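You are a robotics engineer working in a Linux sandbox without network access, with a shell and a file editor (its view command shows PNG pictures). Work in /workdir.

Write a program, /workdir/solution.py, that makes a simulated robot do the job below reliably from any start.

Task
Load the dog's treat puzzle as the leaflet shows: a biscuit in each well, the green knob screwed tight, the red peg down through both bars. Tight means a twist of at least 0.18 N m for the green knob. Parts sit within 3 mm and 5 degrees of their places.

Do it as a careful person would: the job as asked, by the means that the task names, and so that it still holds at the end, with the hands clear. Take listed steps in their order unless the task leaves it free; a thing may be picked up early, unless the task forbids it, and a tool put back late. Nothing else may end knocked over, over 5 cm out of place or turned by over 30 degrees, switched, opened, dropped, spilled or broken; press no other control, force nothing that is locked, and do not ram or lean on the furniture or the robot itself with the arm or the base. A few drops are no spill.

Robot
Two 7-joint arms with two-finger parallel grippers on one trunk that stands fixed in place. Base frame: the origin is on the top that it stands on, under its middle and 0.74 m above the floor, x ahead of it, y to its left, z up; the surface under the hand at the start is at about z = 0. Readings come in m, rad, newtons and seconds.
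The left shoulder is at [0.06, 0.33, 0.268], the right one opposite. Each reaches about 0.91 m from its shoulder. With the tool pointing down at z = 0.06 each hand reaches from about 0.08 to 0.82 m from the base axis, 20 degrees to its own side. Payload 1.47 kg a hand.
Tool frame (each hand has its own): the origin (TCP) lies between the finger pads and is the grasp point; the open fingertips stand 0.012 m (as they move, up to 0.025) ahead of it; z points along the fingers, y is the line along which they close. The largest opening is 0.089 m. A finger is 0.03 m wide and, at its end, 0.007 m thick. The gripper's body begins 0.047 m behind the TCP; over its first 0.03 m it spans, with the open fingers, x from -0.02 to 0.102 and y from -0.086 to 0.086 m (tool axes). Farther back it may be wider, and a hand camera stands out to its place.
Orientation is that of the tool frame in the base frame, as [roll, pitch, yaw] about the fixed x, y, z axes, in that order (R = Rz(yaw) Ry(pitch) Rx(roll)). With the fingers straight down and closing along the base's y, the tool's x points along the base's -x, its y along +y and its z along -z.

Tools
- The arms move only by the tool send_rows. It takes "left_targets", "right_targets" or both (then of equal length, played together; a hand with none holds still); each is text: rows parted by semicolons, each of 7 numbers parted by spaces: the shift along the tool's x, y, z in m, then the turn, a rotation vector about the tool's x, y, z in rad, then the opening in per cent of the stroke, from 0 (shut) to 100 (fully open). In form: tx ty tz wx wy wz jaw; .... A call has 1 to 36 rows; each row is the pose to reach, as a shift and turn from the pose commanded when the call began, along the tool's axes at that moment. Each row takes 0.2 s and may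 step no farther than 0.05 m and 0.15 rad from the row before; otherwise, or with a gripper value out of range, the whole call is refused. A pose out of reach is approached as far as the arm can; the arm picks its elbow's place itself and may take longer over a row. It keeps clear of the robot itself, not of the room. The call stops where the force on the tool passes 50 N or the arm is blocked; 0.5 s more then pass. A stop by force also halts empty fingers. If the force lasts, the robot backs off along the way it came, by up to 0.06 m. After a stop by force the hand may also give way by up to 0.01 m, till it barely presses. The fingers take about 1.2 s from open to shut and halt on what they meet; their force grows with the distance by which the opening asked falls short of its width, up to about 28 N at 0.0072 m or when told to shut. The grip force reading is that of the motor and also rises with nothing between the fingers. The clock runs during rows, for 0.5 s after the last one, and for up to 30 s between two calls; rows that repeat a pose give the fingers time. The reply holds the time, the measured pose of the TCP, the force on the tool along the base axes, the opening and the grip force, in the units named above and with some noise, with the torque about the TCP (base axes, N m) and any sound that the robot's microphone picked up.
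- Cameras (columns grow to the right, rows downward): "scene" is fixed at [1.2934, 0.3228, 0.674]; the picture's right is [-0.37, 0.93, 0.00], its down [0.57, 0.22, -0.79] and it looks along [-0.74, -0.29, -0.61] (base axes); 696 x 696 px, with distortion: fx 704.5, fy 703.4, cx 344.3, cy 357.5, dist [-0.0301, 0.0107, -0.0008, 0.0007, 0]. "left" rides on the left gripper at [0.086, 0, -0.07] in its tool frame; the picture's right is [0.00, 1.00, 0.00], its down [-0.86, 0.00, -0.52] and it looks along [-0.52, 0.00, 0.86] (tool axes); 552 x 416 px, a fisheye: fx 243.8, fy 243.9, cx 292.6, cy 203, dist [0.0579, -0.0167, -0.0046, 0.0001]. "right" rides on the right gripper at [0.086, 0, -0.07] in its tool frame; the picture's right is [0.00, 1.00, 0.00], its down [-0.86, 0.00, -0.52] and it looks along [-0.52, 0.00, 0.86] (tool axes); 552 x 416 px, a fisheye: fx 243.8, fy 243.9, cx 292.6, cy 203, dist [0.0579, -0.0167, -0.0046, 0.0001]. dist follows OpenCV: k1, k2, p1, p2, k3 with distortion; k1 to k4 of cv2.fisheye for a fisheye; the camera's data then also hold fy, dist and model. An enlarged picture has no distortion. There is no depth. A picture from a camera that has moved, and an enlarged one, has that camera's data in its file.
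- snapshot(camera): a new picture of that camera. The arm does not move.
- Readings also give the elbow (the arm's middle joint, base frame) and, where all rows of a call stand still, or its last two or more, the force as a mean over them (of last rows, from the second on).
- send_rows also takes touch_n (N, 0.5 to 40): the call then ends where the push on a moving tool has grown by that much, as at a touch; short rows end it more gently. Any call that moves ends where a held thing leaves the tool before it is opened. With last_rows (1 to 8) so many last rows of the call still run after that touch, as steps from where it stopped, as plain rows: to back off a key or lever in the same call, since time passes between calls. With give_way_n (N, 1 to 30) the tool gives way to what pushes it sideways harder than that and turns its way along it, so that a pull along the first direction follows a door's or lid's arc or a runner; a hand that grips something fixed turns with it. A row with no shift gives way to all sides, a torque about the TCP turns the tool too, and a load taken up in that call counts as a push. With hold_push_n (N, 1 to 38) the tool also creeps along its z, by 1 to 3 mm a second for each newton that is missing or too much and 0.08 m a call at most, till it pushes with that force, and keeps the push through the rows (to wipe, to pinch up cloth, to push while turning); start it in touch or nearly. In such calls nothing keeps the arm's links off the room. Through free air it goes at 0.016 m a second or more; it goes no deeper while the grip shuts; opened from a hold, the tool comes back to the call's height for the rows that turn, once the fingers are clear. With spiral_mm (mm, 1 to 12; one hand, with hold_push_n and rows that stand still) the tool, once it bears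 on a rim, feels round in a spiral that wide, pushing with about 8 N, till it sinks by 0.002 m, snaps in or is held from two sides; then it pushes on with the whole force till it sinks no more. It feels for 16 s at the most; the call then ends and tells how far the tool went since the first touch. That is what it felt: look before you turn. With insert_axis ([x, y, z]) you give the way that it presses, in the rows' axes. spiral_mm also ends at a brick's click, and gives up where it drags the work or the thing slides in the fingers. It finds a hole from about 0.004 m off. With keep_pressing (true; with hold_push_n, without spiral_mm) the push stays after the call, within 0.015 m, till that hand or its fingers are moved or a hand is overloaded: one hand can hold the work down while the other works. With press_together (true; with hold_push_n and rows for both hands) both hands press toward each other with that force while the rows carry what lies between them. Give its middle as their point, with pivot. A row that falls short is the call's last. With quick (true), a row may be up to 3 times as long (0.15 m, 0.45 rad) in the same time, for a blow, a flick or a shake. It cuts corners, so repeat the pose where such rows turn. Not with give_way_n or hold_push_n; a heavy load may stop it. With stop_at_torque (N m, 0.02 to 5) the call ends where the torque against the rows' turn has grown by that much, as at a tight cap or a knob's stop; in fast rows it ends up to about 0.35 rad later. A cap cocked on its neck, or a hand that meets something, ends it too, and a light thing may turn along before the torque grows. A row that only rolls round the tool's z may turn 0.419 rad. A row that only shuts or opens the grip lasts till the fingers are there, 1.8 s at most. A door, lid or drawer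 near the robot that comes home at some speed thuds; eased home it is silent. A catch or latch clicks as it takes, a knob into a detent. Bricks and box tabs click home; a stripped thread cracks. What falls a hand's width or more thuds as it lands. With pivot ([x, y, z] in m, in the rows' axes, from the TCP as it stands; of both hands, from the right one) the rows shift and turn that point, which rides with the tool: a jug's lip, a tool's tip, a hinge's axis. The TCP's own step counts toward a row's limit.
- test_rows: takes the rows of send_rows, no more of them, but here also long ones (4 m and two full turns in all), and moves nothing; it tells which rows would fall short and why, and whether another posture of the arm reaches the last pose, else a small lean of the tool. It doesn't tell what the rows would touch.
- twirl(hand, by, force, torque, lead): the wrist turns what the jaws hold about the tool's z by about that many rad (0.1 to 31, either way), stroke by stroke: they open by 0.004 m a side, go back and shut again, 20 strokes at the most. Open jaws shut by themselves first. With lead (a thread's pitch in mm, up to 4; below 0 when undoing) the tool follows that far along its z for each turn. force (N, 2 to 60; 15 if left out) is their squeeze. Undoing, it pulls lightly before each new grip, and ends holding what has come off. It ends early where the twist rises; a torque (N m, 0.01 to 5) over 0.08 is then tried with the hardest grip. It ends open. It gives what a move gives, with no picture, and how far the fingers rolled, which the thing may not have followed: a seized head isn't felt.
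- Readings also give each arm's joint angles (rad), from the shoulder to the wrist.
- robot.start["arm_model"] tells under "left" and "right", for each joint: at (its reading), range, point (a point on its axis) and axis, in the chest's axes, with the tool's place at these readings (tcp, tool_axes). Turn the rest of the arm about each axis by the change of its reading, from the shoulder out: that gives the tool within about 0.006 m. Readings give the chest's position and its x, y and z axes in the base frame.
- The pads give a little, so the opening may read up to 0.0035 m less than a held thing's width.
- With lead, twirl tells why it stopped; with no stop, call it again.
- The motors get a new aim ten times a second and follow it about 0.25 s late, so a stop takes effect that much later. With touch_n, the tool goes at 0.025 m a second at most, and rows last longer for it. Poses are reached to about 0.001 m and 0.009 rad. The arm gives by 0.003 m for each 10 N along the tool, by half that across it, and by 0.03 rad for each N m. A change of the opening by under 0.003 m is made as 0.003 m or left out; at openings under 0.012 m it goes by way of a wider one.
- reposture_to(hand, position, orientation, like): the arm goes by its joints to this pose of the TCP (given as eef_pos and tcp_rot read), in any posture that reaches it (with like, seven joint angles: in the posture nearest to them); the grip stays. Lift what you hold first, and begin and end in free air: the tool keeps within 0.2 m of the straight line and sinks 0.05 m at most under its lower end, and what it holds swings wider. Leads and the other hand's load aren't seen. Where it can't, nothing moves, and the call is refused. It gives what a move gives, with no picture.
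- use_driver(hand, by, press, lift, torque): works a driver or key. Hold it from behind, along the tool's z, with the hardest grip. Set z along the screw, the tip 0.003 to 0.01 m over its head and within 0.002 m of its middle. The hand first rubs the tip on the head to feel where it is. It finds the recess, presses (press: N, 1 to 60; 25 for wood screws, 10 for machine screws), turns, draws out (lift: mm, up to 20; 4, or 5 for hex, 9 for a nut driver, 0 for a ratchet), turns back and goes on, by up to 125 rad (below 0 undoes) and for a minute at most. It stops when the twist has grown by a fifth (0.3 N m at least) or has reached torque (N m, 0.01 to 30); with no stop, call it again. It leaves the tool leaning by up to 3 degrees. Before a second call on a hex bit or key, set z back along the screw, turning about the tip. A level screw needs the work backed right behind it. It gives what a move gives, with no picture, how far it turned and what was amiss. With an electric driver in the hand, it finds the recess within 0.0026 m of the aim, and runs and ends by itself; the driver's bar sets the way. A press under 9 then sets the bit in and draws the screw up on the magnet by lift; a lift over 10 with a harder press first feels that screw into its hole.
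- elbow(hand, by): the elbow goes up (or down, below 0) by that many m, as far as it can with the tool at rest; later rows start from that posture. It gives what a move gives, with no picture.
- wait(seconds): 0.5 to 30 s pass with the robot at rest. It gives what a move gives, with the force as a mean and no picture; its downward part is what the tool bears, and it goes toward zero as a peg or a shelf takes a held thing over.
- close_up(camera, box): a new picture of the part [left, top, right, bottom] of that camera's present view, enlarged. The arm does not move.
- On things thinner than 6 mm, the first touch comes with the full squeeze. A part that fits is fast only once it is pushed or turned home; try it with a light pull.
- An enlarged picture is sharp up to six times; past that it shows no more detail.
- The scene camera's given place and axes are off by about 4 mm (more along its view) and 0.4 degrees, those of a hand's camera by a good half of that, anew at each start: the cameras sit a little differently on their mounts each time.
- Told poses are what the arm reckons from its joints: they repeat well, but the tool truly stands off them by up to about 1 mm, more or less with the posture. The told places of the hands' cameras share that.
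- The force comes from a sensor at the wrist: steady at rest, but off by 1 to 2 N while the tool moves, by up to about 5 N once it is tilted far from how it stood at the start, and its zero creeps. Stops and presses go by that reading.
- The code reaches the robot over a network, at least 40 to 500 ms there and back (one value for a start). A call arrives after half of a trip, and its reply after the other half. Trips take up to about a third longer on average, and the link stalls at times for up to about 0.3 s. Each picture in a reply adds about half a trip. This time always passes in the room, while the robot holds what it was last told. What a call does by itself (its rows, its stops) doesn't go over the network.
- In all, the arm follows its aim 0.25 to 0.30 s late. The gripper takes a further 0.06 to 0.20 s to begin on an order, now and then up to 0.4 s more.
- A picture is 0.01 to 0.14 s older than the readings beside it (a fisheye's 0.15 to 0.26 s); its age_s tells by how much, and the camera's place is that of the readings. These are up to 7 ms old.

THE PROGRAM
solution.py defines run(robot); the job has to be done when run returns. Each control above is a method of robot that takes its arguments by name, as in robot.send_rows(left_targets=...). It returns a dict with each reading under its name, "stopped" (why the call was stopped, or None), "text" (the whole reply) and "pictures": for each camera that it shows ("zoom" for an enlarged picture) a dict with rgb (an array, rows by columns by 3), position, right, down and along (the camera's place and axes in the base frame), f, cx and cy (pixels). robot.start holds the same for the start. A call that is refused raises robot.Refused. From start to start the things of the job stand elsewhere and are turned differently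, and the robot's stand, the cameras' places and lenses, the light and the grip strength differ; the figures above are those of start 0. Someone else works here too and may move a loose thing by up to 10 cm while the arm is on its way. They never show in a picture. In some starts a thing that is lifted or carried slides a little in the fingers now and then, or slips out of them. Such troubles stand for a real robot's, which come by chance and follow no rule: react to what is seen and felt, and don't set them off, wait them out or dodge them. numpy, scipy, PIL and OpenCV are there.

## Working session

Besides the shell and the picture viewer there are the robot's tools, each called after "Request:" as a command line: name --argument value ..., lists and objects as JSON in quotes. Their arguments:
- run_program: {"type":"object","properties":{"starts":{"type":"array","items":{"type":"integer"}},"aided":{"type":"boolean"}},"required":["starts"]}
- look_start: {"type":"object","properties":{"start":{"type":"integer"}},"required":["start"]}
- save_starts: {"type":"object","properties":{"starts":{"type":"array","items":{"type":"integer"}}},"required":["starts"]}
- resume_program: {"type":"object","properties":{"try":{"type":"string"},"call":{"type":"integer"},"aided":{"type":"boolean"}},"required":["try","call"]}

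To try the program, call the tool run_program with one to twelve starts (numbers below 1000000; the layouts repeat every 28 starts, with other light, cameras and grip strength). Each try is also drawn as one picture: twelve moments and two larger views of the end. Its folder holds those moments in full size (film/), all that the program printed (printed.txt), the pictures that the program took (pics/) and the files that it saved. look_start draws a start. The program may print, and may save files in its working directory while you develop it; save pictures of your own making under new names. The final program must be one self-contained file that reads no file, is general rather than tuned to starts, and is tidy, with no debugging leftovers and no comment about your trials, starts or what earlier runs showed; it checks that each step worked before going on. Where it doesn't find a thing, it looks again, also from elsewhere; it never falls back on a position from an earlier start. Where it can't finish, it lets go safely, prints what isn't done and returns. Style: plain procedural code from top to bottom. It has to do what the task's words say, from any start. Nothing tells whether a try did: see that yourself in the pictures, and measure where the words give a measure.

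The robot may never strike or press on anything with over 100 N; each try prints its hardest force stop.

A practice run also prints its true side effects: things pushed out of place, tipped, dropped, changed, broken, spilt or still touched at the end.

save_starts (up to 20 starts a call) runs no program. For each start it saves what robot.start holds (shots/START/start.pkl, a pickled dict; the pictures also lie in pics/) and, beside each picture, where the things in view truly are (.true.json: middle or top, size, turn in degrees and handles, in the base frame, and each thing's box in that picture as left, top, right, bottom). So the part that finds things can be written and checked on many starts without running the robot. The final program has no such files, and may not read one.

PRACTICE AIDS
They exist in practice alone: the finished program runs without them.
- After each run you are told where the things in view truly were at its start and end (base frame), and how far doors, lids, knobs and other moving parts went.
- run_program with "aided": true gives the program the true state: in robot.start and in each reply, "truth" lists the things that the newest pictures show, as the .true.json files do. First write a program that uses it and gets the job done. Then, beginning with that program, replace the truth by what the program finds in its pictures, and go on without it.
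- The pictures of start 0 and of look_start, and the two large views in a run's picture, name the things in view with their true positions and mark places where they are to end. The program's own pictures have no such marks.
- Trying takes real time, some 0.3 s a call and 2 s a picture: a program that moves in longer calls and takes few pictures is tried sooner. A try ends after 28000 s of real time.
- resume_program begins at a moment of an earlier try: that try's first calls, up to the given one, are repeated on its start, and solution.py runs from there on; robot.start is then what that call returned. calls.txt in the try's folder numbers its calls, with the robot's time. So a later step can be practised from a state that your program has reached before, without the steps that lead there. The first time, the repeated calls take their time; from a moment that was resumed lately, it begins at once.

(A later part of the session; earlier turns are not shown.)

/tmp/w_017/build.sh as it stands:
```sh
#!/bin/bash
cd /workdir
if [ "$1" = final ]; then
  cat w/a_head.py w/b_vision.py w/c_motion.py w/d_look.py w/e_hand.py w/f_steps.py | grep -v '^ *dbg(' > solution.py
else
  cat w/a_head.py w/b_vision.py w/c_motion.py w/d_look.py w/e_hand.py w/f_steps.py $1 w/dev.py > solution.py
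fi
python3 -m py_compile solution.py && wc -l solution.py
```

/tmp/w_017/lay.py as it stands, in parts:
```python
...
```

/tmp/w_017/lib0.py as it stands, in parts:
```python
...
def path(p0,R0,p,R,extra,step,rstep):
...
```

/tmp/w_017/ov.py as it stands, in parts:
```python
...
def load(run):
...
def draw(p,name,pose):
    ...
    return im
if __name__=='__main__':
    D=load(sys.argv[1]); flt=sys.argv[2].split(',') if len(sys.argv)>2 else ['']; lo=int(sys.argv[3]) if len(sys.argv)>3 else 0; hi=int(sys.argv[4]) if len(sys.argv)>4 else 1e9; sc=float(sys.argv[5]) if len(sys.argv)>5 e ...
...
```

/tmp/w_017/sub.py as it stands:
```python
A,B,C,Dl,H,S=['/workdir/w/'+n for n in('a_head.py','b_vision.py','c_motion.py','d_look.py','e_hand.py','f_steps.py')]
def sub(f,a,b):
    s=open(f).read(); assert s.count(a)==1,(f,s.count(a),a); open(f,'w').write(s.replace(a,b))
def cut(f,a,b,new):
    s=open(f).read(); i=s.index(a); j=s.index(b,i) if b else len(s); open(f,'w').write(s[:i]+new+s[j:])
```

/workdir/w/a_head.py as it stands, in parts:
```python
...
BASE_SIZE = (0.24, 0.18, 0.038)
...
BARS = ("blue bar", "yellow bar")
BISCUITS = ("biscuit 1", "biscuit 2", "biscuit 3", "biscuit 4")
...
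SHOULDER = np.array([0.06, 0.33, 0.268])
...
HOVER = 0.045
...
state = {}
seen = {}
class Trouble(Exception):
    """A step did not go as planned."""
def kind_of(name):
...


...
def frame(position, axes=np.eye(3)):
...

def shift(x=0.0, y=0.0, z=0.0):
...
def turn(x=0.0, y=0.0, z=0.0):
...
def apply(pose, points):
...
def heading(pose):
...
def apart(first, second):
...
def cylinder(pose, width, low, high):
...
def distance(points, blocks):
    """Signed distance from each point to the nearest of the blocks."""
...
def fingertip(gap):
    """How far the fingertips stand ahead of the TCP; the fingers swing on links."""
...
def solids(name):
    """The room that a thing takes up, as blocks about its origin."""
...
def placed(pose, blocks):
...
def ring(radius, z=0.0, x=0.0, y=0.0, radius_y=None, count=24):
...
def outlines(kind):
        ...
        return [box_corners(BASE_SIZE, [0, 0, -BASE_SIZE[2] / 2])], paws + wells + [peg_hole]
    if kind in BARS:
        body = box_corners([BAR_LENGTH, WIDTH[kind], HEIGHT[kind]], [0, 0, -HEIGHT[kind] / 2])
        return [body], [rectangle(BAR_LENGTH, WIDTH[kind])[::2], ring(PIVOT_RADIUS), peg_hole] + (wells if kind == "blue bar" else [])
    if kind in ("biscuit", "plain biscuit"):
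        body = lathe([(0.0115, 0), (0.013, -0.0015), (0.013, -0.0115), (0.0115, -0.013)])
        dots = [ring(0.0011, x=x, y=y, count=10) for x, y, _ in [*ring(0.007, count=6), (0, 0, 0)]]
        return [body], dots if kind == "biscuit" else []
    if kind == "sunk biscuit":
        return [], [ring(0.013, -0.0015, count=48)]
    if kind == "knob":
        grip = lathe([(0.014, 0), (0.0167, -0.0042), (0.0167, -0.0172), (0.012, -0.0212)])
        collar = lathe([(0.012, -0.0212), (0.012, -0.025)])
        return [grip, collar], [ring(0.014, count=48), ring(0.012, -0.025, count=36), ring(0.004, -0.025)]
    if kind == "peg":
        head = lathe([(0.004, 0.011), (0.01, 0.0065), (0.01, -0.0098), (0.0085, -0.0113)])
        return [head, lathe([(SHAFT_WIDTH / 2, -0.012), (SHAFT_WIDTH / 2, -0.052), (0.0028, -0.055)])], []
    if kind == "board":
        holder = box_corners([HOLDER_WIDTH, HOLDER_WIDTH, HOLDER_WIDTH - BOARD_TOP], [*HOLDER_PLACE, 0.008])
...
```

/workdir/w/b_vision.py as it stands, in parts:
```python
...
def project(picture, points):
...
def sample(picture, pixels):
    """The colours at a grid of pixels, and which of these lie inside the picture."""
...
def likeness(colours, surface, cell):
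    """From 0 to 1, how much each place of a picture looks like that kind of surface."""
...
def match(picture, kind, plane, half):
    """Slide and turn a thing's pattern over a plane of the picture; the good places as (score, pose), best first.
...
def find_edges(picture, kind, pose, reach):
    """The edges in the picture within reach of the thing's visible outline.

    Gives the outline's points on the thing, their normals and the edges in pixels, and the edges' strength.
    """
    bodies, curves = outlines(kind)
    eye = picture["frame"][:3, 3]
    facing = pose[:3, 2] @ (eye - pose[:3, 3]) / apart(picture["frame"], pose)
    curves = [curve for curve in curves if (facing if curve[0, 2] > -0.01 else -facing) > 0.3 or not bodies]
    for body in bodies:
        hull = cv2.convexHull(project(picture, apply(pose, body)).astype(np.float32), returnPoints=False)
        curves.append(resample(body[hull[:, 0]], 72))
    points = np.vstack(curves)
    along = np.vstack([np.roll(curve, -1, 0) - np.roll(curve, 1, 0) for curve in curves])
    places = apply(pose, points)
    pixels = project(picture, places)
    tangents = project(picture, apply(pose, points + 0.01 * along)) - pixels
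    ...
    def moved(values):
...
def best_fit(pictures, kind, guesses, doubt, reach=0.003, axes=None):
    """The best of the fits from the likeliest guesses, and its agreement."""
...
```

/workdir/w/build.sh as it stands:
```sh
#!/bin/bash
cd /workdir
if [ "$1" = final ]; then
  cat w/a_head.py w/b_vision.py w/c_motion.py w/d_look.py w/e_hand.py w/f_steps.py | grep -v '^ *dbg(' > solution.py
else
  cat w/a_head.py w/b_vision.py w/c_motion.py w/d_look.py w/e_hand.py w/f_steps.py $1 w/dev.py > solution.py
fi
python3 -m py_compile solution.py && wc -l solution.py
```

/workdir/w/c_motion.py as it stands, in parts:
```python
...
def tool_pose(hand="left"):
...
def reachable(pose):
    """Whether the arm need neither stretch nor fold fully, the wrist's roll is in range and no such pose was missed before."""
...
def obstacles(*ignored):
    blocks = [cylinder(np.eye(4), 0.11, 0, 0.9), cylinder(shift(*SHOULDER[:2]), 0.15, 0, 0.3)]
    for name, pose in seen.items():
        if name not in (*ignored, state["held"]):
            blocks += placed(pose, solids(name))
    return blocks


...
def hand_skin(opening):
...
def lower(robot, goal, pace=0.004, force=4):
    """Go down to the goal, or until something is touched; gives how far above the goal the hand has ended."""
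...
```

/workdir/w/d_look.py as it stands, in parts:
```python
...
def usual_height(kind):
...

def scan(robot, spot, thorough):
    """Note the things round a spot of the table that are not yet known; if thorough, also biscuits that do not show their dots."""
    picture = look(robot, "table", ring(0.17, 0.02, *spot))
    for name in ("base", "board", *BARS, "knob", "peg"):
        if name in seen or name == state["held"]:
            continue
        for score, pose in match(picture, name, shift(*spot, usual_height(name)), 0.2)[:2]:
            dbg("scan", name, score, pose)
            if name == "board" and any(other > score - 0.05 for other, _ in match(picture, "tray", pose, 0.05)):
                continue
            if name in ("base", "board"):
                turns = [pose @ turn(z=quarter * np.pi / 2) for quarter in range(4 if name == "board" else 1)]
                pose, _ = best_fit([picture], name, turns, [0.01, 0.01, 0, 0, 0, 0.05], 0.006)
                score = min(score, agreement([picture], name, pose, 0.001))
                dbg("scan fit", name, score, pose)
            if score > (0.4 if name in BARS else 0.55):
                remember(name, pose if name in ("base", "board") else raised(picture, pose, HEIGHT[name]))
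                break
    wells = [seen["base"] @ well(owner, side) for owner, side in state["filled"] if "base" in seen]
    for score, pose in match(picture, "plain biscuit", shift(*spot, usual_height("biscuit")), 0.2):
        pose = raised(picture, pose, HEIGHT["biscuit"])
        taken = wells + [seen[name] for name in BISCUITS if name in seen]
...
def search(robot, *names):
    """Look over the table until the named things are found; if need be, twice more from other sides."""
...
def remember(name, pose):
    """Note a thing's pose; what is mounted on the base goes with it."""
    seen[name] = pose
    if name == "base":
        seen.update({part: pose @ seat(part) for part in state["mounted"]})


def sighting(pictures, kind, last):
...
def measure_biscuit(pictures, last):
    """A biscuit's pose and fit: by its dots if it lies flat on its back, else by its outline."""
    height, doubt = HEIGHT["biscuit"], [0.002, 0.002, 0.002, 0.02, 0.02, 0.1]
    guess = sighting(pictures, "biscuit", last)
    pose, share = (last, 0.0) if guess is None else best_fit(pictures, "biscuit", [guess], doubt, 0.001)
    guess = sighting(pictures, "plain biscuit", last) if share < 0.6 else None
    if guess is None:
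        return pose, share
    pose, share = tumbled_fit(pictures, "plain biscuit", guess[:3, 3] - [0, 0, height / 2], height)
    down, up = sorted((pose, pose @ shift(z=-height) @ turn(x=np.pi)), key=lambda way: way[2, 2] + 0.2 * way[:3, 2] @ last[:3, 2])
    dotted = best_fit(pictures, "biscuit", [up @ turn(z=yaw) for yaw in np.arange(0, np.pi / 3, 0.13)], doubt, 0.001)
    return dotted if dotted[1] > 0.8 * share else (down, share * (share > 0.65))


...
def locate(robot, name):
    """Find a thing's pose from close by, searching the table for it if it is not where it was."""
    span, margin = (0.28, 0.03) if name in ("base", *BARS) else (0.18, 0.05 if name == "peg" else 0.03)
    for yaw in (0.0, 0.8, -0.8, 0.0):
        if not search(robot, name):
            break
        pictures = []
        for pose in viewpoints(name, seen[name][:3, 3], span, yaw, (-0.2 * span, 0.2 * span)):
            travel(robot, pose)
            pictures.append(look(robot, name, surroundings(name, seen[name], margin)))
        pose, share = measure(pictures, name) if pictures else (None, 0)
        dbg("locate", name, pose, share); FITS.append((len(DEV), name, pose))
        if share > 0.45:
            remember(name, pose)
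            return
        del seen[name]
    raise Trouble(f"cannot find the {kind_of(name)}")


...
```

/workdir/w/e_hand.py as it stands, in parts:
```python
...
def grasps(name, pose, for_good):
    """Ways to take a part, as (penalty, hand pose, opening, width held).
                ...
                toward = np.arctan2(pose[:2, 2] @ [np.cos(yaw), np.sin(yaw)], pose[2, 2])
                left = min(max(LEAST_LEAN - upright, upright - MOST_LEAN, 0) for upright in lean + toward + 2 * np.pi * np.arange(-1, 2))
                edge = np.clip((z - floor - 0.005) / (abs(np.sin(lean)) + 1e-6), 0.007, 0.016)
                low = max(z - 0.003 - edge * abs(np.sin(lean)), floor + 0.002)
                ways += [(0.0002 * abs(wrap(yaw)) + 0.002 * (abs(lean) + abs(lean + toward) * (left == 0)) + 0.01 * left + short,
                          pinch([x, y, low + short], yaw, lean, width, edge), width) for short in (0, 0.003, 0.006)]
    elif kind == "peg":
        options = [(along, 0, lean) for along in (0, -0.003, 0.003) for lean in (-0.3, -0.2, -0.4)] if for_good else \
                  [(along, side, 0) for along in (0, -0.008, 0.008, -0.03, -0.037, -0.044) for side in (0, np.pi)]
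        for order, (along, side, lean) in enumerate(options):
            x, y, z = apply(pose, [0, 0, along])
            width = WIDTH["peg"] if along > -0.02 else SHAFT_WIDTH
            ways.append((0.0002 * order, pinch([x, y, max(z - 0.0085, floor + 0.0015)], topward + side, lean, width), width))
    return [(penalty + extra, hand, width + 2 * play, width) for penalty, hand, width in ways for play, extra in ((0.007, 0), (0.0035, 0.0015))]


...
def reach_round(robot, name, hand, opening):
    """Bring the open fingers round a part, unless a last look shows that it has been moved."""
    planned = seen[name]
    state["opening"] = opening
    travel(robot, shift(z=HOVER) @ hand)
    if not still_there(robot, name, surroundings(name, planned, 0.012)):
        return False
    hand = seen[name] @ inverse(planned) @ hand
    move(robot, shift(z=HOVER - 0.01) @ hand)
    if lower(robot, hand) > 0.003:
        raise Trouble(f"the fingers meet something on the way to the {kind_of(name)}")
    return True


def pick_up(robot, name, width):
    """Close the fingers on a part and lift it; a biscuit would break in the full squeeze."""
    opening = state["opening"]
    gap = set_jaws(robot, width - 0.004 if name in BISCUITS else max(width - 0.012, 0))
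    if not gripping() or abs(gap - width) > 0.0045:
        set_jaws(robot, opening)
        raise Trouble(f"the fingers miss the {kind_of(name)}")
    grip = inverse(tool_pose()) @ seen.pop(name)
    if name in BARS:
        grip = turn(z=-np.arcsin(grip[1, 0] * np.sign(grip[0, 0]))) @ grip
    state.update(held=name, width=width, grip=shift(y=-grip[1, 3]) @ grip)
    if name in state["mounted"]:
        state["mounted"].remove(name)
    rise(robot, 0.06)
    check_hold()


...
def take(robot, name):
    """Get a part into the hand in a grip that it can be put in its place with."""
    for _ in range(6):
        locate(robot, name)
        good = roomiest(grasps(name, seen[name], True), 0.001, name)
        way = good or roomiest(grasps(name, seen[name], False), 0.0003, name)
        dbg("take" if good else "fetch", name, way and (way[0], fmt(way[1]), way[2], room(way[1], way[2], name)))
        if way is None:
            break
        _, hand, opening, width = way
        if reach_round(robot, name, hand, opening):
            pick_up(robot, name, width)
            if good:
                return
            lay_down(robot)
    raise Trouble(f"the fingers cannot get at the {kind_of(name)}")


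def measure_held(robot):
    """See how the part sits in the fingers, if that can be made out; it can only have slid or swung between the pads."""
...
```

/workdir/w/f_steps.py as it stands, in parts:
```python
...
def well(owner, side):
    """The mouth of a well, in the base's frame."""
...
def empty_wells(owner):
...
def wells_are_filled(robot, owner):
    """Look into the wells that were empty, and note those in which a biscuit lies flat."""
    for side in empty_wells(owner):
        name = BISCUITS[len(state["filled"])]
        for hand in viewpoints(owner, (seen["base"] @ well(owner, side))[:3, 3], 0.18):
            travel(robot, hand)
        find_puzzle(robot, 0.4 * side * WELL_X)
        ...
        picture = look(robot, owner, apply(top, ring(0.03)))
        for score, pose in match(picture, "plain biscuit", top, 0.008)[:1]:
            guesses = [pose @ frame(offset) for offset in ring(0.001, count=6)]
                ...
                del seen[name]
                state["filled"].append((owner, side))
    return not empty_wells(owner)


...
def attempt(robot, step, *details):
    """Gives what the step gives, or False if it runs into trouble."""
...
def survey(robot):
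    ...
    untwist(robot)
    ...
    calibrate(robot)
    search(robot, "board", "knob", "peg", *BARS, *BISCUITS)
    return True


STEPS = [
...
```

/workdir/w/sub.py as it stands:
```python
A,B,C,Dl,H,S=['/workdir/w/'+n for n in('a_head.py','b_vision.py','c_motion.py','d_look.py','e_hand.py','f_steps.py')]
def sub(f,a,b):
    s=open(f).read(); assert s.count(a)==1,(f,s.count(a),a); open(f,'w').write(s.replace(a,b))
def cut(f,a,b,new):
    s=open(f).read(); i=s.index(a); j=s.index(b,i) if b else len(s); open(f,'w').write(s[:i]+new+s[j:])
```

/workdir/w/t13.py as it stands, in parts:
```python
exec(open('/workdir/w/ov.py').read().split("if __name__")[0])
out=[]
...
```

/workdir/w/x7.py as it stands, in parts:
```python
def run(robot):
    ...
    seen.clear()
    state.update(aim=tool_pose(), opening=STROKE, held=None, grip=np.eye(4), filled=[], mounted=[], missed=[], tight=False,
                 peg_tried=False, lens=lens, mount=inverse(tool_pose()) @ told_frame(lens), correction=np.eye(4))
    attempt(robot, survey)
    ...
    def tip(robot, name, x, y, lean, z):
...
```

```bash
cd /workdir; for s in 0 2; do echo == $s; grep -B9 -A1 -m1 "fingers miss" runs/023_start$s/log.txt | grep -v "look \|wait" | sed 's/np.float64//g' | cut -c1-200; done; for s in 9 10 25; do echo == $s; grep -B60 -m1 "cannot get at" runs/023_start$s/log.txt | grep -E "locate|take|fetch|TROUBLE|still|scan bis" | sed 's/np.float64//g; s/\(\.[0-9]\{4\}\)[0-9]*/\1/g' | cut -c1-150 | tail -5; done
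```

```text
== 0
[79] fetch biscuit 1 ((0.019022150114693992), '0.6588,-0.0017,0.0621 y-98.8 t0.0', 0.04, (0.0004087238823716616))
[80]    send_rows {} n23 135.6000 [0.6589, -0.0022, 0.1074] [-3.142, -0.001, -1.726] F [-0.1, -0.2, 0.2] gap 0.0400 0.1000 J7 -0.9420  9.6s
[82] still biscuit 1 0.6590,-0.0069,0.0301 y89.2 t50.1 0.5667 moved 0.0010
[83]    send_rows {} n1 138.3000 [0.6603, -0.0021, 0.0968] [-3.142, -0.001, -1.726] F [0.1, 0.1, 0.0] gap 0.0400 0.1000 J7 -0.9410  1.1s
[84]    send_rows {'touch_n': 4} n9 140.9000 [0.6596, -0.0022, 0.0623] [-3.142, -0.002, -1.735] F [0.1, 0.0, 0.2] gap 0.0396 0.1000 J7 -0.9350  2.9s
[85]    send_rows {} n1 142.2000 [0.6597, -0.0022, 0.0634] [-3.141, -0.002, -1.733] F [0.2, 0.1, 2.2] gap 0.0220 0.0000 J7 -0.9350  2.5s
[86]    send_rows {} n1 143.5000 [0.6596, -0.0022, 0.0624] [-3.141, -0.002, -1.733] F [0.4, 0.3, 0.7] gap 0.0400 0.0000 J7 -0.9350  2.2s
[86] TROUBLE the fingers miss the biscuit
[87]    send_rows {} n5 145.2000 [0.6595, -0.0026, 0.1221] [-3.141, -0.002, -1.735] F [0.1, -0.1, -0.2] gap 0.0400 0.0000 J7 -0.9620  2.3s
== 2
[40] take biscuit 1 ((7.105427357601002e-19), '0.3694,0.0199,0.0369 y-0.0 t0.0', 0.04, (0.010284718634046798))
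[41]    send_rows {} n2 72.3000 [0.3695, 0.0196, 0.0819] [3.142, -0.003, -0.002] F [0.5, 0.1, 0.2] gap 0.0400 0.1000 J7 1.0280  1.5s
[43] still biscuit 1 0.3694,0.0201,0.0195 y-30.7 t1.0 0.8732 moved 0.0006
[44]    send_rows {} n1 75.0000 [0.3688, 0.0201, 0.0712] [-3.14, -0.002, -0.002] F [0.0, 0.4, 0.3] gap 0.0400 0.1000 J7 1.0610  1.1s
[45]    send_rows {'touch_n': 4} n9 77.5000 [0.3691, 0.0203, 0.0367] [3.142, -0.002, -0.009] F [0.3, 0.2, 0.0] gap 0.0400 0.0000 J7 1.1480  2.3s
[46]    send_rows {} n1 78.7000 [0.3692, 0.0204, 0.0367] [-3.138, 0.005, -0.009] F [0.1, 0.1, -0.1] gap 0.0219 0.1000 J7 1.1410  1.4s
[47]    send_rows {} n1 80.0000 [0.3691, 0.0204, 0.0367] [-3.138, 0.005, -0.009] F [0.0, 0.1, -0.1] gap 0.0400 0.0000 J7 1.1410  1.0s
[47] TROUBLE the fingers miss the biscuit
[48]    send_rows {} n5 81.7000 [0.3693, 0.0207, 0.0965] [-3.141, 0.004, -0.008] F [0.2, 0.2, 0.1] gap 0.0400 0.0000 J7 0.9700  1.3s
== 9
[100] still base 0.5834,-0.0102,0.0380 y-176.6 t0.0 0.9610 moved 0.0006
[105] still base 0.5836,-0.0111,0.0379 y-176.7 t0.0 0.9871 moved 0.0009
[113] locate biscuit 1 0.6599,-0.0060,0.0364 y-29.0 t11.8 0.9231
[113] fetch biscuit 1 None
[113] TROUBLE the fingers cannot get at the biscuit
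== 10
[95] still base 0.5700,0.0204,0.0378 y-180.0 t0.0 0.9412 moved 0.0001
[100] still base 0.5704,0.0203,0.0375 y179.9 t0.0 0.9926 moved 0.0005
[108] locate biscuit 2 0.4932,0.0196,0.0337 y35.4 t79.1 0.5871
[108] fetch biscuit 2 None
[108] TROUBLE the fingers cannot get at the biscuit
== 25
[84] still base 0.5792,-0.0052,0.0383 y-179.9 t0.0 0.9954 moved 0.0006
[91] still base 0.5790,-0.0055,0.0379 y-179.9 t0.0 1.0000 moved 0.0005
[99] locate biscuit 2 0.4989,-0.0042,0.0366 y24.9 t7.5 0.8214
[99] fetch biscuit 2 None
[99] TROUBLE the fingers cannot get at the biscuit
```

```bash
cd /workdir; for s in 0 2 4 6 7 9 10 11 13 25; do echo "$s: $(grep -E "\] well" runs/023_start$s/log.txt | sed 's/np.float[0-9]*//g; s/\(\.[0-9]\{2\}\)[0-9]*/\1/g; s/well//' | tr '\n' '|')"; done
cat > w/t15.py <<'EOF'
exec(open('/workdir/w/ov.py').read().split("if __name__")[0])
import re
out=[]
for s in (0,9,10,25):
    run=f'023_start{s}'; D=load(run); P={n:(name,p) for n,name,p in D['pics']}
    ns=[int(m.group(1)) for m in re.finditer(r'\[(\d+)\] well',open(f'runs/{run}/log.txt').read())][:3]
    ls=[(n,pose) for n,name,pose in D['fits'] if name.startswith('biscuit') and n>ns[0] and abs(pose[0,3]-0.58)<0.1 and abs(pose[2,3]-0.033)<0.006 and n-3 in P][:1]
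    for n,pose in [(n,None) for n in (ns+ns)[:3]]+[(ls[0][0]-3,ls[0][1]),ls[0]]:
        im=draw(P[n][1],'biscuit',pose); im=cv2.copyMakeBorder(im,0,552-im.shape[0],0,552-im.shape[1],0); cv2.putText(im,f'{s}:{n}',(5,40),0,1.2,(0,0,0),2); out.append(cv2.resize(im,(320,320),interpolation=cv2.INTER_AREA))
cv2.imwrite('w/m.png',np.vstack([np.hstack(out[i:i+5]) for i in range(0,len(out),5)])[...,::-1])
EOF
python3 w/t15.py
```

```text
0: [59]  0.84 0.36 [] 0.00|[92]  0.84 0.60 [(0.78)] 0.00|[124]  0.90 0.00 [(0.82)] 0.00|[206]  0.98 0.46 [(0.76)] 0.00|[238]  1.01 0.50 [(0.80)] 0.00|
2: [94]  0.85 0.60 [(0.80)] 0.00|[126]  0.94 0.63 [(0.84)] 0.00|[280]  0.89 0.03 [(0.79)] 0.00|[312]  0.93 0.43 [(0.83)] 0.00|
4: [63]  0.83 0.40 [(0.78)] 0.00|[95]  0.87 0.46 [(0.73)] 0.00|[182]  1.00 0.60 [(0.73)] 0.00|[234]  1.00 0.46 [(0.80)] 0.00|
6: [61]  0.88 0.56 [(0.73)] 0.00|[93]  0.91 0.46 [(0.82)] 0.00|[175]  0.99 0.26 [(0.80)] 0.00|[207]  1.04 0.46 [(0.79)] 0.00|
7: [59]  0.85 0.53 [(0.78)] 0.00|[91]  0.92 0.16 [(0.80)] 0.00|[199]  0.97 0.56 [(0.80)] 0.00|[231]  1.00 0.00 [(0.75)] 0.00|
9: [102]  1.05 0.40 [] 0.00|[119]  1.06 0.76 [(0.83)] 0.00|[124]  0.31 0.54 [] 0.00|[259]  0.96 0.06 [(0.74)] 0.00|[382]  1.45 0.36 [(0.78)] 0.00|[414]  1.36 0.43 [(0.74)] 0.00|
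10: [97]  1.07 0.03 [(0.80)] 0.00|[102]  0.42 0.57 [] 0.00|[114]  0.40 0.35 [] 0.00|[155]  1.04 0.10 [(0.85)] 0.00|[287]  1.44 0.20 [(0.75)] 0.00|[319]  1.45 0.50 [(0.77)] 0.00|
11: [82]  0.86 0.33 [(0.79)] 0.00|[114]  0.90 0.46 [(0.77)] 0.00|[196]  1.02 0.13 [(0.71)] 0.00|[228]  1.03 0.46 [(0.79)] 0.00|
13: [72]  0.75 0.46 [(0.79)] 0.00|[104]  0.80 0.53 [(0.80)] 0.00|[197]  0.79 0.26 [(0.78)] 0.00|[229]  0.84 0.53 [(0.79)] 0.00|
25: [61]  0.79 0.43 [(0.73)] 0.00|[93]  0.84 0.53 [] 0.00|[105]  0.84 0.57 [(0.76)] 0.00|[189]  0.88 0.50 [(0.81)] 0.00|[221]  0.90 0.43 [(0.75)] 0.00|
```

View /workdir/w/m.png

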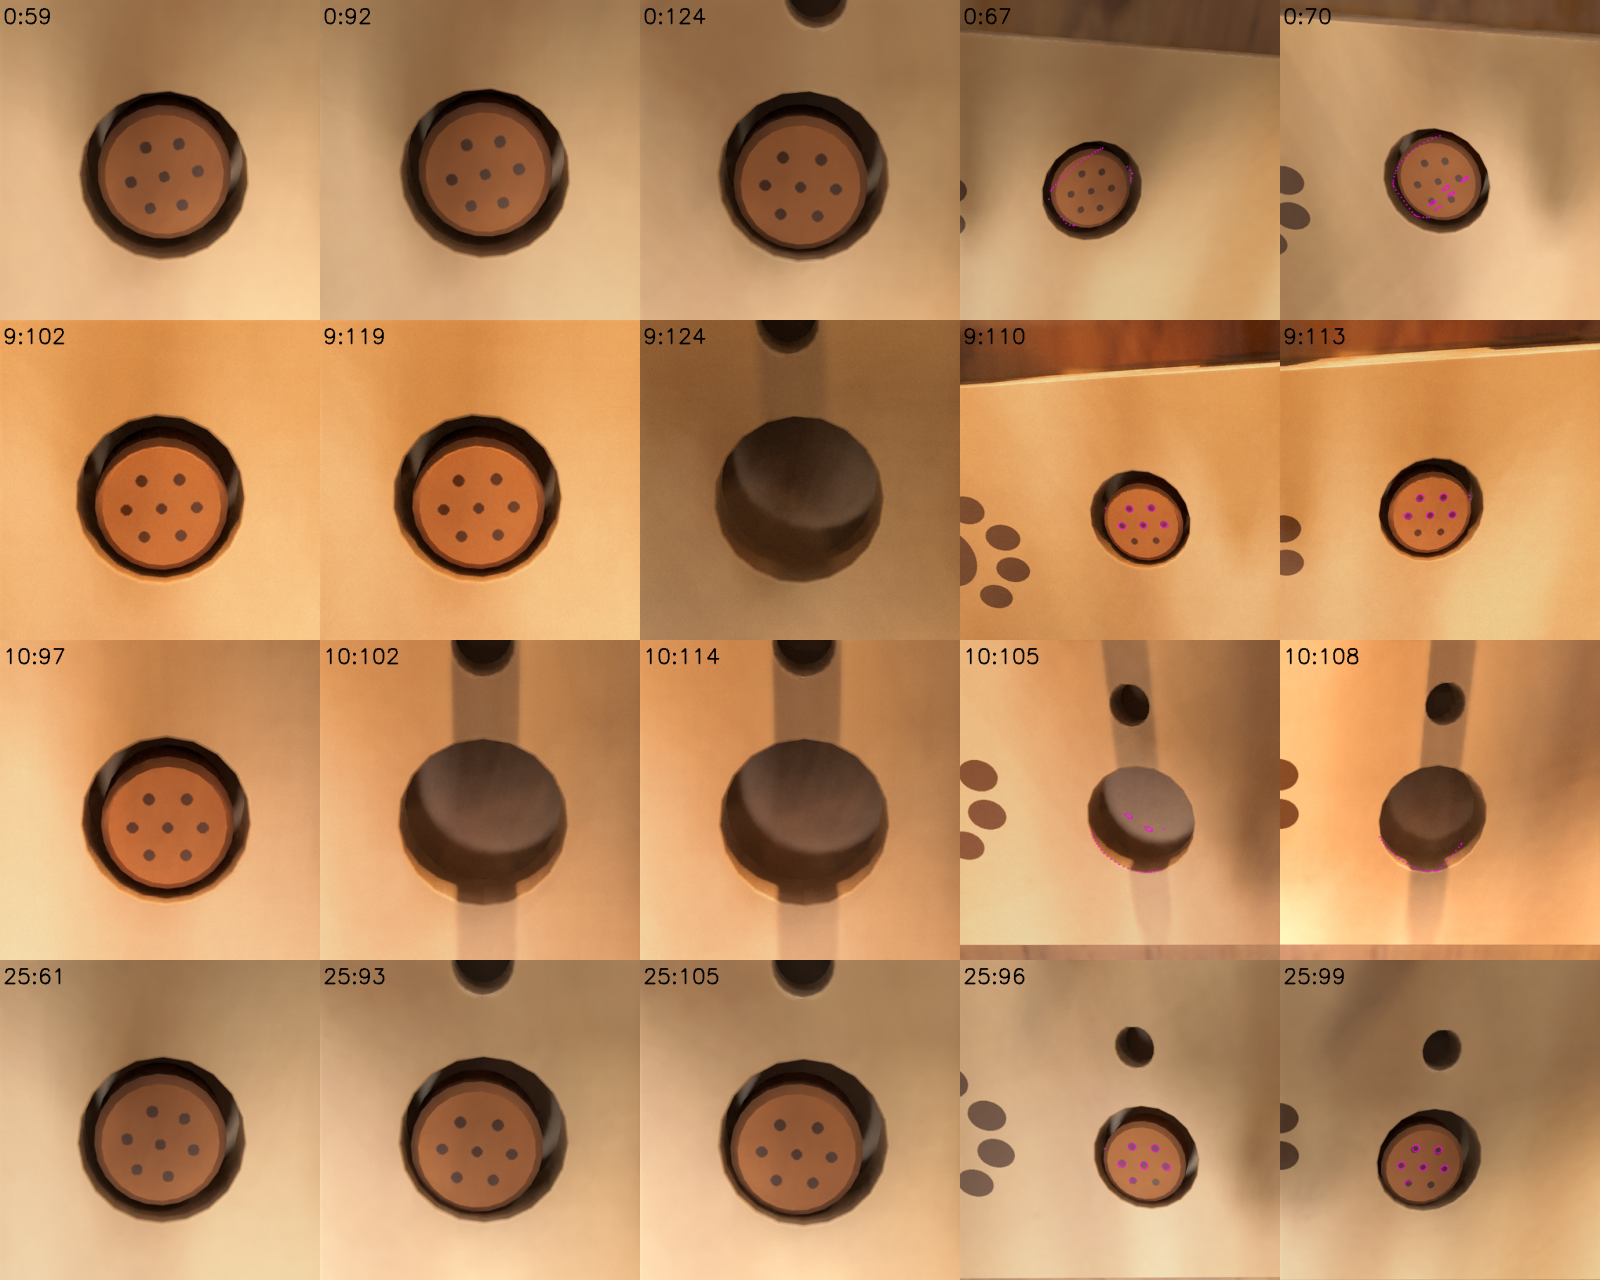

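```bash
cd /workdir; cat > w/t15.py <<'EOF'
exec(''.join(open(f'/workdir/w/{n}.py').read() for n in('a_head','b_vision','c_motion','d_look','e_hand','f_steps')))
import pickle
exec('def load'+open('/workdir/w/ov.py').read().split('def load')[1].split("if __name__")[0])
def dbg(*a): pass
for s in (0,2,4,6,7,9,10,11,13,25):
    D=load(f'023_start{s}'); line=[]
    for n,name,p in D['pics']:
        if name not in('base','blue bar') or p['f']<1300: continue
        a,b,c=pickle.loads(D['snap'][n-1]); state.update(a); seen.clear(); seen.update(b)
        if state['held'] or 'base' not in seen: continue
        tops=[seen['base']@well(name,side)@shift(z=-0.002) for side in(-1,1)]
        top=min(tops,key=lambda t:np.linalg.norm(project(p,t[:3,3])-276))
        if np.linalg.norm(project(p,top[:3,3])-276)>60: continue
        br=match(p,'plain biscuit',top,0.008); dots=match(p,'biscuit',top,0.005)
        if not br: line.append('-'+('D' if dots else '')); continue
        L=likeness(sample(p,project(p,apply(br[0][1],ring(0.0098)))[None])[0],'brown',1)[0]
        line.append('%.2f/%.2f/e%.2f/%.1f'%(br[0][0],dots[0][0] if dots else 0,np.percentile(L,15)/np.percentile(L,85),1000*apart(dots[0][1] if dots else br[0][1],top)))
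    print(s,' '.join(line))
EOF
python3 w/t15.py
```

```text
0 0.85/0.80/e0.90/0.1 - 0.84/0.79/e0.88/0.1 - 0.90/0.83/e0.93/1.9 0.99/0.77/e0.87/0.1 - 1.01/0.80/e0.88/0.6
2 - - 0.86/0.81/e0.89/1.1 - 0.95/0.84/e0.88/0.9 0.89/0.80/e0.93/2.4 - 0.93/0.84/e0.89/0.6
4 0.84/0.78/e0.93/0.4 - 0.87/0.74/e0.92/0.4 1.00/0.74/e0.93/1.0 - 1.01/0.81/e0.94/0.4
6 0.88/0.78/e0.84/1.4 - 0.91/0.83/e0.89/2.0 1.00/0.83/e0.81/2.4 - 1.05/0.80/e0.88/1.0
7 0.86/0.78/e0.86/0.4 - 0.92/0.80/e0.86/2.0 0.97/0.78/e0.87/0.4 - 1.01/0.77/e0.92/2.9
9 1.05/0.81/e0.89/1.5 - 1.06/0.81/e0.93/1.5 0.32/0.00/e0.30/5.1 - 0.97/0.74/e0.91/0.6 1.46/0.77/e0.88/0.6 - 1.37/0.77/e0.89/0.4
10 1.08/0.83/e0.93/1.0 0.42/0.00/e0.35/5.1 0.41/0.00/e0.36/5.1 1.05/0.80/e0.94/2.9 1.44/0.76/e0.92/1.9 - 1.46/0.79/e0.92/1.0
11 0.87/0.79/e0.93/0.6 - 0.90/0.80/e0.93/0.7 1.02/0.75/e0.94/0.4 - 1.03/0.80/e0.87/1.3
13 0.75/0.80/e0.88/0.4 - 0.80/0.84/e0.93/1.4 0.80/0.78/e0.93/1.0 - 0.85/0.81/e0.91/0.9
25 0.80/0.73/e0.85/0.4 - 0.85/0.77/e0.85/2.6 0.85/0.78/e0.87/2.6 0.88/0.85/e0.83/2.4 - 0.91/0.76/e0.88/0.6
```

```bash
cd /workdir; cat > /tmp/e.py <<'EOF'
import sys; sys.path.insert(0,'/workdir/w')
from sub import *
sub(A,'''    if kind == "sunk biscuit":
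        return [], [ring(0.013, -0.0015, count=48)]
''','')
sub(B," > 0.3 or not bodies]"," > 0.3]")
cut(S,'''        for score, pose in match(picture, "plain biscuit", top, 0.008)[:1]:''','''    return not empty_wells(owner)''','''        flat = any(score > 0.6 for score, _ in match(picture, "biscuit", top, 0.0045))
        for score, pose in match(picture, "plain biscuit", top, 0.01)[:1]:
            colours, _ = sample(picture, project(picture, apply(pose, ring(0.0098)))[None])
            least, most = np.percentile(likeness(colours, "brown", 1), [15, 85])
            dbg("well", flat, score, least / (most + 1e-9), apart(pose, top))
            flat |= score > 0.6 and least > 0.7 * most and apart(pose, top) < 0.0045
            if score > 0.5:
                seen[name] = pose
        if flat:
            seen.pop(name, None)
            state["filled"].append((owner, side))
''')
sub(Dl,"    return dotted if dotted[1] > 0.8 * share else (down, share * (share > 0.65))",
"""    pose, share = dotted if dotted[1] > 0.8 * share else (down, share)
    return pose, share if share > 0.65 else 0.0""")
sub(Dl,'''                turns = [pose @ turn(z=quarter * np.pi / 2) for quarter in range(4 if name == "board" else 1)]
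                pose, _ = best_fit([picture], name, turns, [0.01, 0.01, 0, 0, 0, 0.05], 0.006)
''','''                pose, _ = level_fit([picture], name, pose)
''')
sub(Dl,'''    if name == "base":
        guess[2, 3] = BASE_SIZE[2]
        return best_fit(pictures, name, [guess], [0.005, 0.005, 0, 0, 0, 0.05], 0.004)
''','''    if name in ("base", "board"):
        return level_fit(pictures, name, guess)
''')
sub(Dl,'''def scan(robot''','''def level_fit(pictures, name, guess):
    """The fit of the base or the board, which stand flat on the table; the board is square but for its holder."""
    guess = shift(*guess[:2, 3], usual_height(name)) @ turn(z=heading(guess))
    turns = [guess @ turn(z=quarter * np.pi / 2) for quarter in range(4 if name == "board" else 1)]
    return best_fit(pictures, name, turns, [0.008, 0.008, 0, 0, 0, 0.05], 0.005)


def scan(robot''')
sub(Dl,'''if name in ("base", *BARS) else (0.18, 0.05''','''if name in ("base", "board", *BARS) else (0.18, 0.05''')
sub(S,'''    search(robot, "board", "knob", "peg", *BARS, *BISCUITS)
''','''    search(robot, "board", "knob", "peg", *BARS, *BISCUITS)
    if "board" in seen:
        attempt(robot, locate, "board")
''')
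sub(C,"cylinder(shift(*SHOULDER[:2]), 0.15, 0, 0.3)]","cylinder(shift(*SHOULDER[:2]), 0.15, 0, 0.3), *state[\"bumps\"]]")
sub(H,'''    if lower(robot, hand) > 0.003:
        raise''','''    if lower(robot, hand) > 0.003:
        tips = apply(tool_pose(), [[0, side * (opening / 2 + 0.005), fingertip(opening)] for side in (-1, 1)])
        state["bumps"] += [cylinder(frame(tip), 0.01, -tip[2], 0) for tip in tips]
        raise''')
sub(H,'''    state.update(held=name, width=width, grip''','''    state.update(held=name, width=width, bumps=[], grip''')
sub(H,'''    raise Trouble(f"the fingers cannot get at the {kind_of(name)}")


def measure_held''','''    seen.pop(name, None)
    state["bumps"] = []
    raise Trouble(f"the fingers cannot get at the {kind_of(name)}")


def measure_held''')
sub(H,'"""Bring the open fingers round a part, unless a last look shows that it has been moved."""','"""Bring the open fingers round a part, unless a last look shows that it has been moved; what they meet is shunned next time."""')
sub(S,"missed=[], tight=False,\n                 peg_tried=False,","missed=[], bumps=[],\n                 tight=False, peg_tried=False,")
EOF
python3 /tmp/e.py; sed -i 's/missed=\[\], /missed=[], bumps=[], /' w/t8.py w/x7.py w/x5.py; cat w/res.py; w/build.sh
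```

```text
"""python3 w/res.py RUN CALL 'code' : builds solution.py that restores the state after CALL and runs code"""
import sys,pickle,base64,subprocess,textwrap
D=pickle.load(open(f'/workdir/runs/{sys.argv[1]}/dev.pkl','rb'))
blob=base64.b64encode(D['snap'][int(sys.argv[2])]).decode()
open('/workdir/w/xr.py','w').write(f'''def run(robot):
    import base64
    a, b, c = pickle.loads(base64.b64decode("{blob}"))
    state.update(a); seen.update(b); state["reading"] = c; state["lens"]["rgb"] = np.zeros((416, 552, 3))
'''+textwrap.indent(sys.argv[3],'    ')+'\n')
subprocess.run(['/workdir/w/build.sh','w/xr.py'])
1397 solution.py
```

```bash
cd /workdir; grep -n "DONE" runs/023_start11/log.txt; python3 w/res.py 023_start11 346 'state["bumps"] = []; work(robot, STEPS[5:])'
```

```text
179:[114] DONE a biscuit in each well of the base
252:[169] DONE the blue bar on the post
331:[228] DONE a biscuit in each well of the blue bar
401:[280] DONE the yellow bar on the post
479:[332] DONE the knob screwed tight
1402 solution.py
```

Request:
resume_program --try "023_start11" --call 346 --aided true

```text
start 11: the program ran to its end; ended at 1078 s after 261 calls; force stops 0; side effects: none; picture: runs/024_start11/film.png
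truly, at the start (base frame, m): treat puzzle base middle [0.572, 0.001, 0.042], turned -179.0 degrees; blue bar middle [0.855, 0.065, 0.024], turned 180.0 degrees; yellow bar middle [0.82, -0.037, 0.02], turned 172.0 degrees; dog biscuit middle [0.264, 0.087, 0.013], turned -2.0 degrees; dog biscuit middle [0.329, -0.145, 0.007], turned 45.0 degrees; dog biscuit middle [0.28, 0.256, 0.007], turned 120.0 degrees; dog biscuit middle [0.25, 0.023, 0.013], turned -110.0 degrees; red peg middle [0.292, -0.023, 0.014], turned -7.0 degrees; green knob middle [0.345, -0.04, 0.019], turned 180.0 degrees; coffee maker water tank middle [0.552, -0.49, 0.277], turned 90.0 degrees; treat puzzle leaflet middle [0.659, -0.256, 0.133], turned -177.0 degrees; coffee maker brew button middle [0.625, -0.46, 0.372], slid to -0.0 (shut 0.0, open 0.003); capsule coffee maker socket switch middle [0.398, -0.554, 0.309], turned to 9.0 degrees (shut -9.0, open 9.0); biscuit board middle [0.31, 0.02, 0.014], turned 180.0 degrees; capsule coffee maker cord middle [0.44, -0.543, 0.189]; capsule coffee maker plug middle [0.406, -0.58, 0.275], turned 90.0 degrees
truly, at the end (base frame, m): treat puzzle base middle [0.572, 0.001, 0.042], turned -179.0 degrees; blue bar middle [0.572, 0.001, 0.048], turned -179.0 degrees; yellow bar middle [0.572, 0.002, 0.064], turned -179.0 degrees; dog biscuit middle [0.652, 0.002, 0.05], turned -78.0 degrees; dog biscuit middle [0.649, 0.002, 0.03], turned 40.0 degrees; dog biscuit middle [0.496, 0.0, 0.05], turned 118.0 degrees; dog biscuit middle [0.494, 0.001, 0.03], turned -110.0 degrees; red peg middle [0.288, -0.022, 0.014], turned -7.0 degrees; green knob middle [0.572, 0.001, 0.082], turned 133.0 degrees; capsule coffee maker socket switch middle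 [0.398, -0.554, 0.309], turned to 9.0 degrees (shut -9.0, open 9.0); capsule coffee maker plug middle [0.406, -0.58, 0.275], turned 90.0 degrees; treat puzzle leaflet middle [0.659, -0.256, 0.133], turned -177.0 degrees; biscuit board middle [0.31, 0.02, 0.014], turned 180.0 degrees; capsule coffee maker cord middle [0.44, -0.543, 0.189]; bar board middle [0.855, 0.02, 0.007], turned 180.0 degrees
truly, parts that move: coffee maker brew button slides from 0 (shut) to 3 (open) mm: -0 at the start, -0 to -0 on the way, -0 at the end; capsule coffee maker socket switch turns from -9 (shut) to 9 (open) degrees: 9 at the start, 9 to 9 on the way, 9 at the end
Trouble: the fingers meet something on the way to the peg
Trouble: the fingers meet something on the way to the peg
Trouble: the fingers cannot get at the peg
Trouble: the fingers meet something on the way to the peg
Trouble: the fingers meet something on the way to the peg
Trouble: the fingers cannot get at the peg
Trouble: the fingers meet something on the way to the peg
Trouble: the fingers meet something on the way to the peg
Not done: the peg through both bars
```

```bash
cd /workdir; grep -E "take|fetch|TROUBLE|touch_n|locate" runs/024_start11/log.txt | sed 's/np.float64//g; s/\(\.[0-9]\{4\}\)[0-9]*/\1/g' | cut -c1-170 | head -14
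cat > w/t14.py <<'EOF'
exec(open('/workdir/w/t8.py').read().split("if __name__")[0])
def restore(run,n):
    D=pickle.load(open(f'/workdir/runs/{run}/dev.pkl','rb')); a,b,c=pickle.loads(D['snap'][n]); state.update(a); seen.clear(); seen.update(b); state['reading']=c; return D
restore('023_start11',346); state['bumps']=[]
seen['board']=shift(0.31,0.02,0.009)@turn(z=np.pi)
for good in (True,False):
  for w in grasps('peg',seen['peg'],good):
    pts=apply(w[1],hand_skin(round(w[2],3))); d=[distance(pts,[b]).min() for b in placed(seen['board'],solids('board'))]
    print(good,round(w[0],4),w[1][:3,3].round(3),round(w[2],3),reachable(w[1]),reachable(shift(z=HOVER)@w[1]),np.round(d,4))
EOF
python3 w/t14.py | awk 'NR>15'
```

```text
[6] locate yellow bar 0.5722,0.0015,0.0694 y-179.4 t1.2 0.9079
[14] locate peg 0.2847,-0.0438,0.0166 y-102.4 t82.3 0.9697
[14] take peg (0.0, '0.2834,-0.0511,0.0367 y-100.3 t17.2', 0.034, (0.0093))
[19]    send_rows {'touch_n': 4} n9 710.9000 [0.2836, -0.0508, 0.0539] [3.135, 0.302, -1.752] F [0.0, 0.1, 0.8] gap 0.0345 0.1000 J7 -1.0540 stopped in row 7 (left hand):
[19] TROUBLE the fingers meet something on the way to the peg
[26] locate peg 0.2847,-0.0439,0.0166 y-102.4 t82.7 0.9773
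[34] locate base 0.5715,0.0007,0.0380 y-179.5 t0.0 0.9479
[40] locate yellow bar 0.5721,0.0014,0.0696 y-179.4 t1.0 0.9539
[48] locate peg 0.2847,-0.0438,0.0170 y-102.5 t83.2 0.9778
[48] fetch peg (0.0012, '0.2902,-0.0145,0.0322 y-100.6 t0.0', 0.0231, (0.0088))
[53]    send_rows {'touch_n': 4} n9 763.1000 [0.2907, -0.0152, 0.0528] [3.14, 0.002, -1.751] F [0.3, -0.2, 0.1] gap 0.0237 0.0000 J7 -1.2550 stopped in row 6 (left hand):
[53] TROUBLE the fingers meet something on the way to the peg
[60] locate peg 0.2849,-0.0439,0.0175 y-96.8 t82.9 0.9778
[68] locate base 0.5717,0.0005,0.0380 y-179.5 t0.0 0.9953
True 0.0029 [ 0.284 -0.052  0.037] 0.027 True True [ 0.0404  0.0079  0.0918  0.1418 -0.0092]
True 0.0016 [ 0.283 -0.056  0.038] 0.034 True True [ 0.0372  0.008   0.0896  0.1428 -0.0094]
True 0.0031 [ 0.283 -0.056  0.038] 0.027 True True [ 0.0405  0.0084  0.0928  0.1432 -0.0091]
False 0.0 [ 0.285 -0.044  0.034] 0.034 True True [ 0.0375  0.0099  0.087   0.1378 -0.0118]
False 0.0015 [ 0.285 -0.044  0.034] 0.027 True True [ 0.0408  0.0106  0.0904  0.1384 -0.0111]
False 0.0002 [ 0.285 -0.044  0.034] 0.034 True True [ 0.0375  0.0099  0.087   0.1018 -0.0118]
False 0.0017 [ 0.285 -0.044  0.034] 0.027 True True [ 0.0408  0.0106  0.0904  0.1018 -0.0111]
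False 0.0004 [ 0.286 -0.036  0.033] 0.034 True True [ 0.0387  0.0177  0.0855  0.13   -0.0121]
False 0.0019 [ 0.286 -0.036  0.033] 0.027 True True [ 0.042   0.0184  0.0889  0.1306 -0.0122]
False 0.0006 [ 0.286 -0.036  0.033] 0.034 True True [ 0.0387  0.0177  0.0855  0.0974 -0.0121]
False 0.0021 [ 0.286 -0.036  0.033] 0.027 True True [ 0.042   0.0184  0.0889  0.0974 -0.0122]
False 0.0008 [ 0.284 -0.052  0.035] 0.034 True True [ 0.0363  0.0025  0.0885  0.1456 -0.0125]
False 0.0023 [ 0.284 -0.052  0.035] 0.027 True True [ 0.0396  0.0029  0.0919  0.1462 -0.01  ]
False 0.001 [ 0.284 -0.052  0.035] 0.034 True True [ 0.0363  0.0025  0.0885  0.1066 -0.0125]
False 0.0025 [ 0.284 -0.052  0.035] 0.027 True True [ 0.0396  0.0029  0.0919  0.1066 -0.01  ]
False 0.0012 [ 0.29  -0.015  0.032] 0.023 True True [ 0.0477  0.0402  0.0869  0.1095 -0.0052]
False 0.0027 [ 0.29  -0.015  0.032] 0.016 True True [ 0.0511  0.0408  0.0903  0.1102 -0.0018]
False 0.0014 [ 0.29  -0.015  0.032] 0.023 True True [ 0.0477  0.0402  0.0869  0.0901 -0.0052]
False 0.0029 [ 0.29  -0.015  0.032] 0.016 True True [ 0.0511  0.0408  0.0903  0.0901 -0.0018]
False 0.0016 [ 0.292 -0.008  0.032] 0.023 True True [0.049  0.047  0.0856 0.1027 0.0002]
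False 0.0031 [ 0.292 -0.008  0.032] 0.016 True True [0.0524 0.0476 0.0891 0.1033 0.0002]
False 0.0018 [ 0.292 -0.008  0.032] 0.023 True True [0.049  0.047  0.0856 0.089  0.0002]
False 0.0033 [ 0.292 -0.008  0.032] 0.016 True True [0.0524 0.0476 0.0891 0.089  0.0002]
False 0.002 [ 0.293 -0.001  0.032] 0.023 True True [0.0502 0.0538 0.0844 0.0959 0.007 ]
False 0.0035 [ 0.293 -0.001  0.032] 0.016 True True [0.0536 0.0544 0.0878 0.0965 0.0071]
False 0.0022 [ 0.293 -0.001  0.032] 0.023 True True [0.0502 0.0538 0.0844 0.0883 0.007 ]
False 0.0037 [ 0.293 -0.001  0.032] 0.016 True True [0.0536 0.0544 0.0878 0.0883 0.0071]
```

```bash
cd /workdir; cat > /tmp/e.py <<'EOF'
import sys; sys.path.insert(0,'/workdir/w')
from sub import *
sub(H,"cylinder(frame(tip), 0.01, -tip[2], 0)","cylinder(frame(tip), 0.004, -tip[2], 0)")
sub(H,"(0, -0.008, 0.008, -0.03, -0.037, -0.044)","(0, -0.008, 0.008, -0.03, -0.04, -0.05)")
EOF
python3 /tmp/e.py; python3 w/res.py 023_start11 346 'state["bumps"] = []; work(robot, STEPS[5:])'
```

```text
1402 solution.py
```

Request:
resume_program --try "023_start11" --call 346 --aided true

```text
start 11: the program ran to its end; ended at 892 s after 134 calls; force stops 0; side effects: none; picture: runs/025_start11/film.png
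truly, at the start (base frame, m): treat puzzle base middle [0.572, 0.001, 0.042], turned -179.0 degrees; blue bar middle [0.855, 0.065, 0.024], turned 180.0 degrees; yellow bar middle [0.82, -0.037, 0.02], turned 172.0 degrees; dog biscuit middle [0.264, 0.087, 0.013], turned -2.0 degrees; dog biscuit middle [0.329, -0.145, 0.007], turned 45.0 degrees; dog biscuit middle [0.28, 0.256, 0.007], turned 120.0 degrees; dog biscuit middle [0.25, 0.023, 0.013], turned -110.0 degrees; red peg middle [0.292, -0.023, 0.014], turned -7.0 degrees; green knob middle [0.345, -0.04, 0.019], turned 180.0 degrees; coffee maker water tank middle [0.552, -0.49, 0.277], turned 90.0 degrees; treat puzzle leaflet middle [0.659, -0.256, 0.133], turned -177.0 degrees; coffee maker brew button middle [0.625, -0.46, 0.372], slid to -0.0 (shut 0.0, open 0.003); capsule coffee maker socket switch middle [0.398, -0.554, 0.309], turned to 9.0 degrees (shut -9.0, open 9.0); biscuit board middle [0.31, 0.02, 0.014], turned 180.0 degrees; capsule coffee maker cord middle [0.44, -0.543, 0.189]; capsule coffee maker plug middle [0.406, -0.58, 0.275], turned 90.0 degrees
truly, at the end (base frame, m): treat puzzle base middle [0.572, 0.001, 0.042], turned -179.0 degrees; blue bar middle [0.572, 0.001, 0.048], turned -179.0 degrees; yellow bar middle [0.572, 0.002, 0.064], turned -179.0 degrees; red peg middle [0.527, 0.001, 0.059], turned 50.0 degrees; green knob middle [0.572, 0.001, 0.082], turned 133.0 degrees; capsule coffee maker socket switch middle [0.398, -0.554, 0.309], turned to 9.0 degrees (shut -9.0, open 9.0); biscuit board middle [0.31, 0.02, 0.014], turned 180.0 degrees; treat puzzle leaflet middle [0.659, -0.256, 0.133], turned -177.0 degrees; capsule coffee maker plug middle [0.406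, -0.58, 0.275], turned 90.0 degrees; bar board middle [0.855, 0.02, 0.007], turned 180.0 degrees; capsule coffee maker cord middle [0.44, -0.543, 0.189]
truly, parts that move: coffee maker brew button slides from 0 (shut) to 3 (open) mm: -0 at the start, -0 to -0 on the way, -0 at the end; capsule coffee maker socket switch turns from -9 (shut) to 9 (open) degrees: 9 at the start, 9 to 9 on the way, 9 at the end
Trouble: the fingers meet something on the way to the peg
Trouble: the fingers meet something on the way to the peg
The puzzle is loaded.
```

```bash
cd /workdir; w/build.sh
```

```text
1397 solution.py
```

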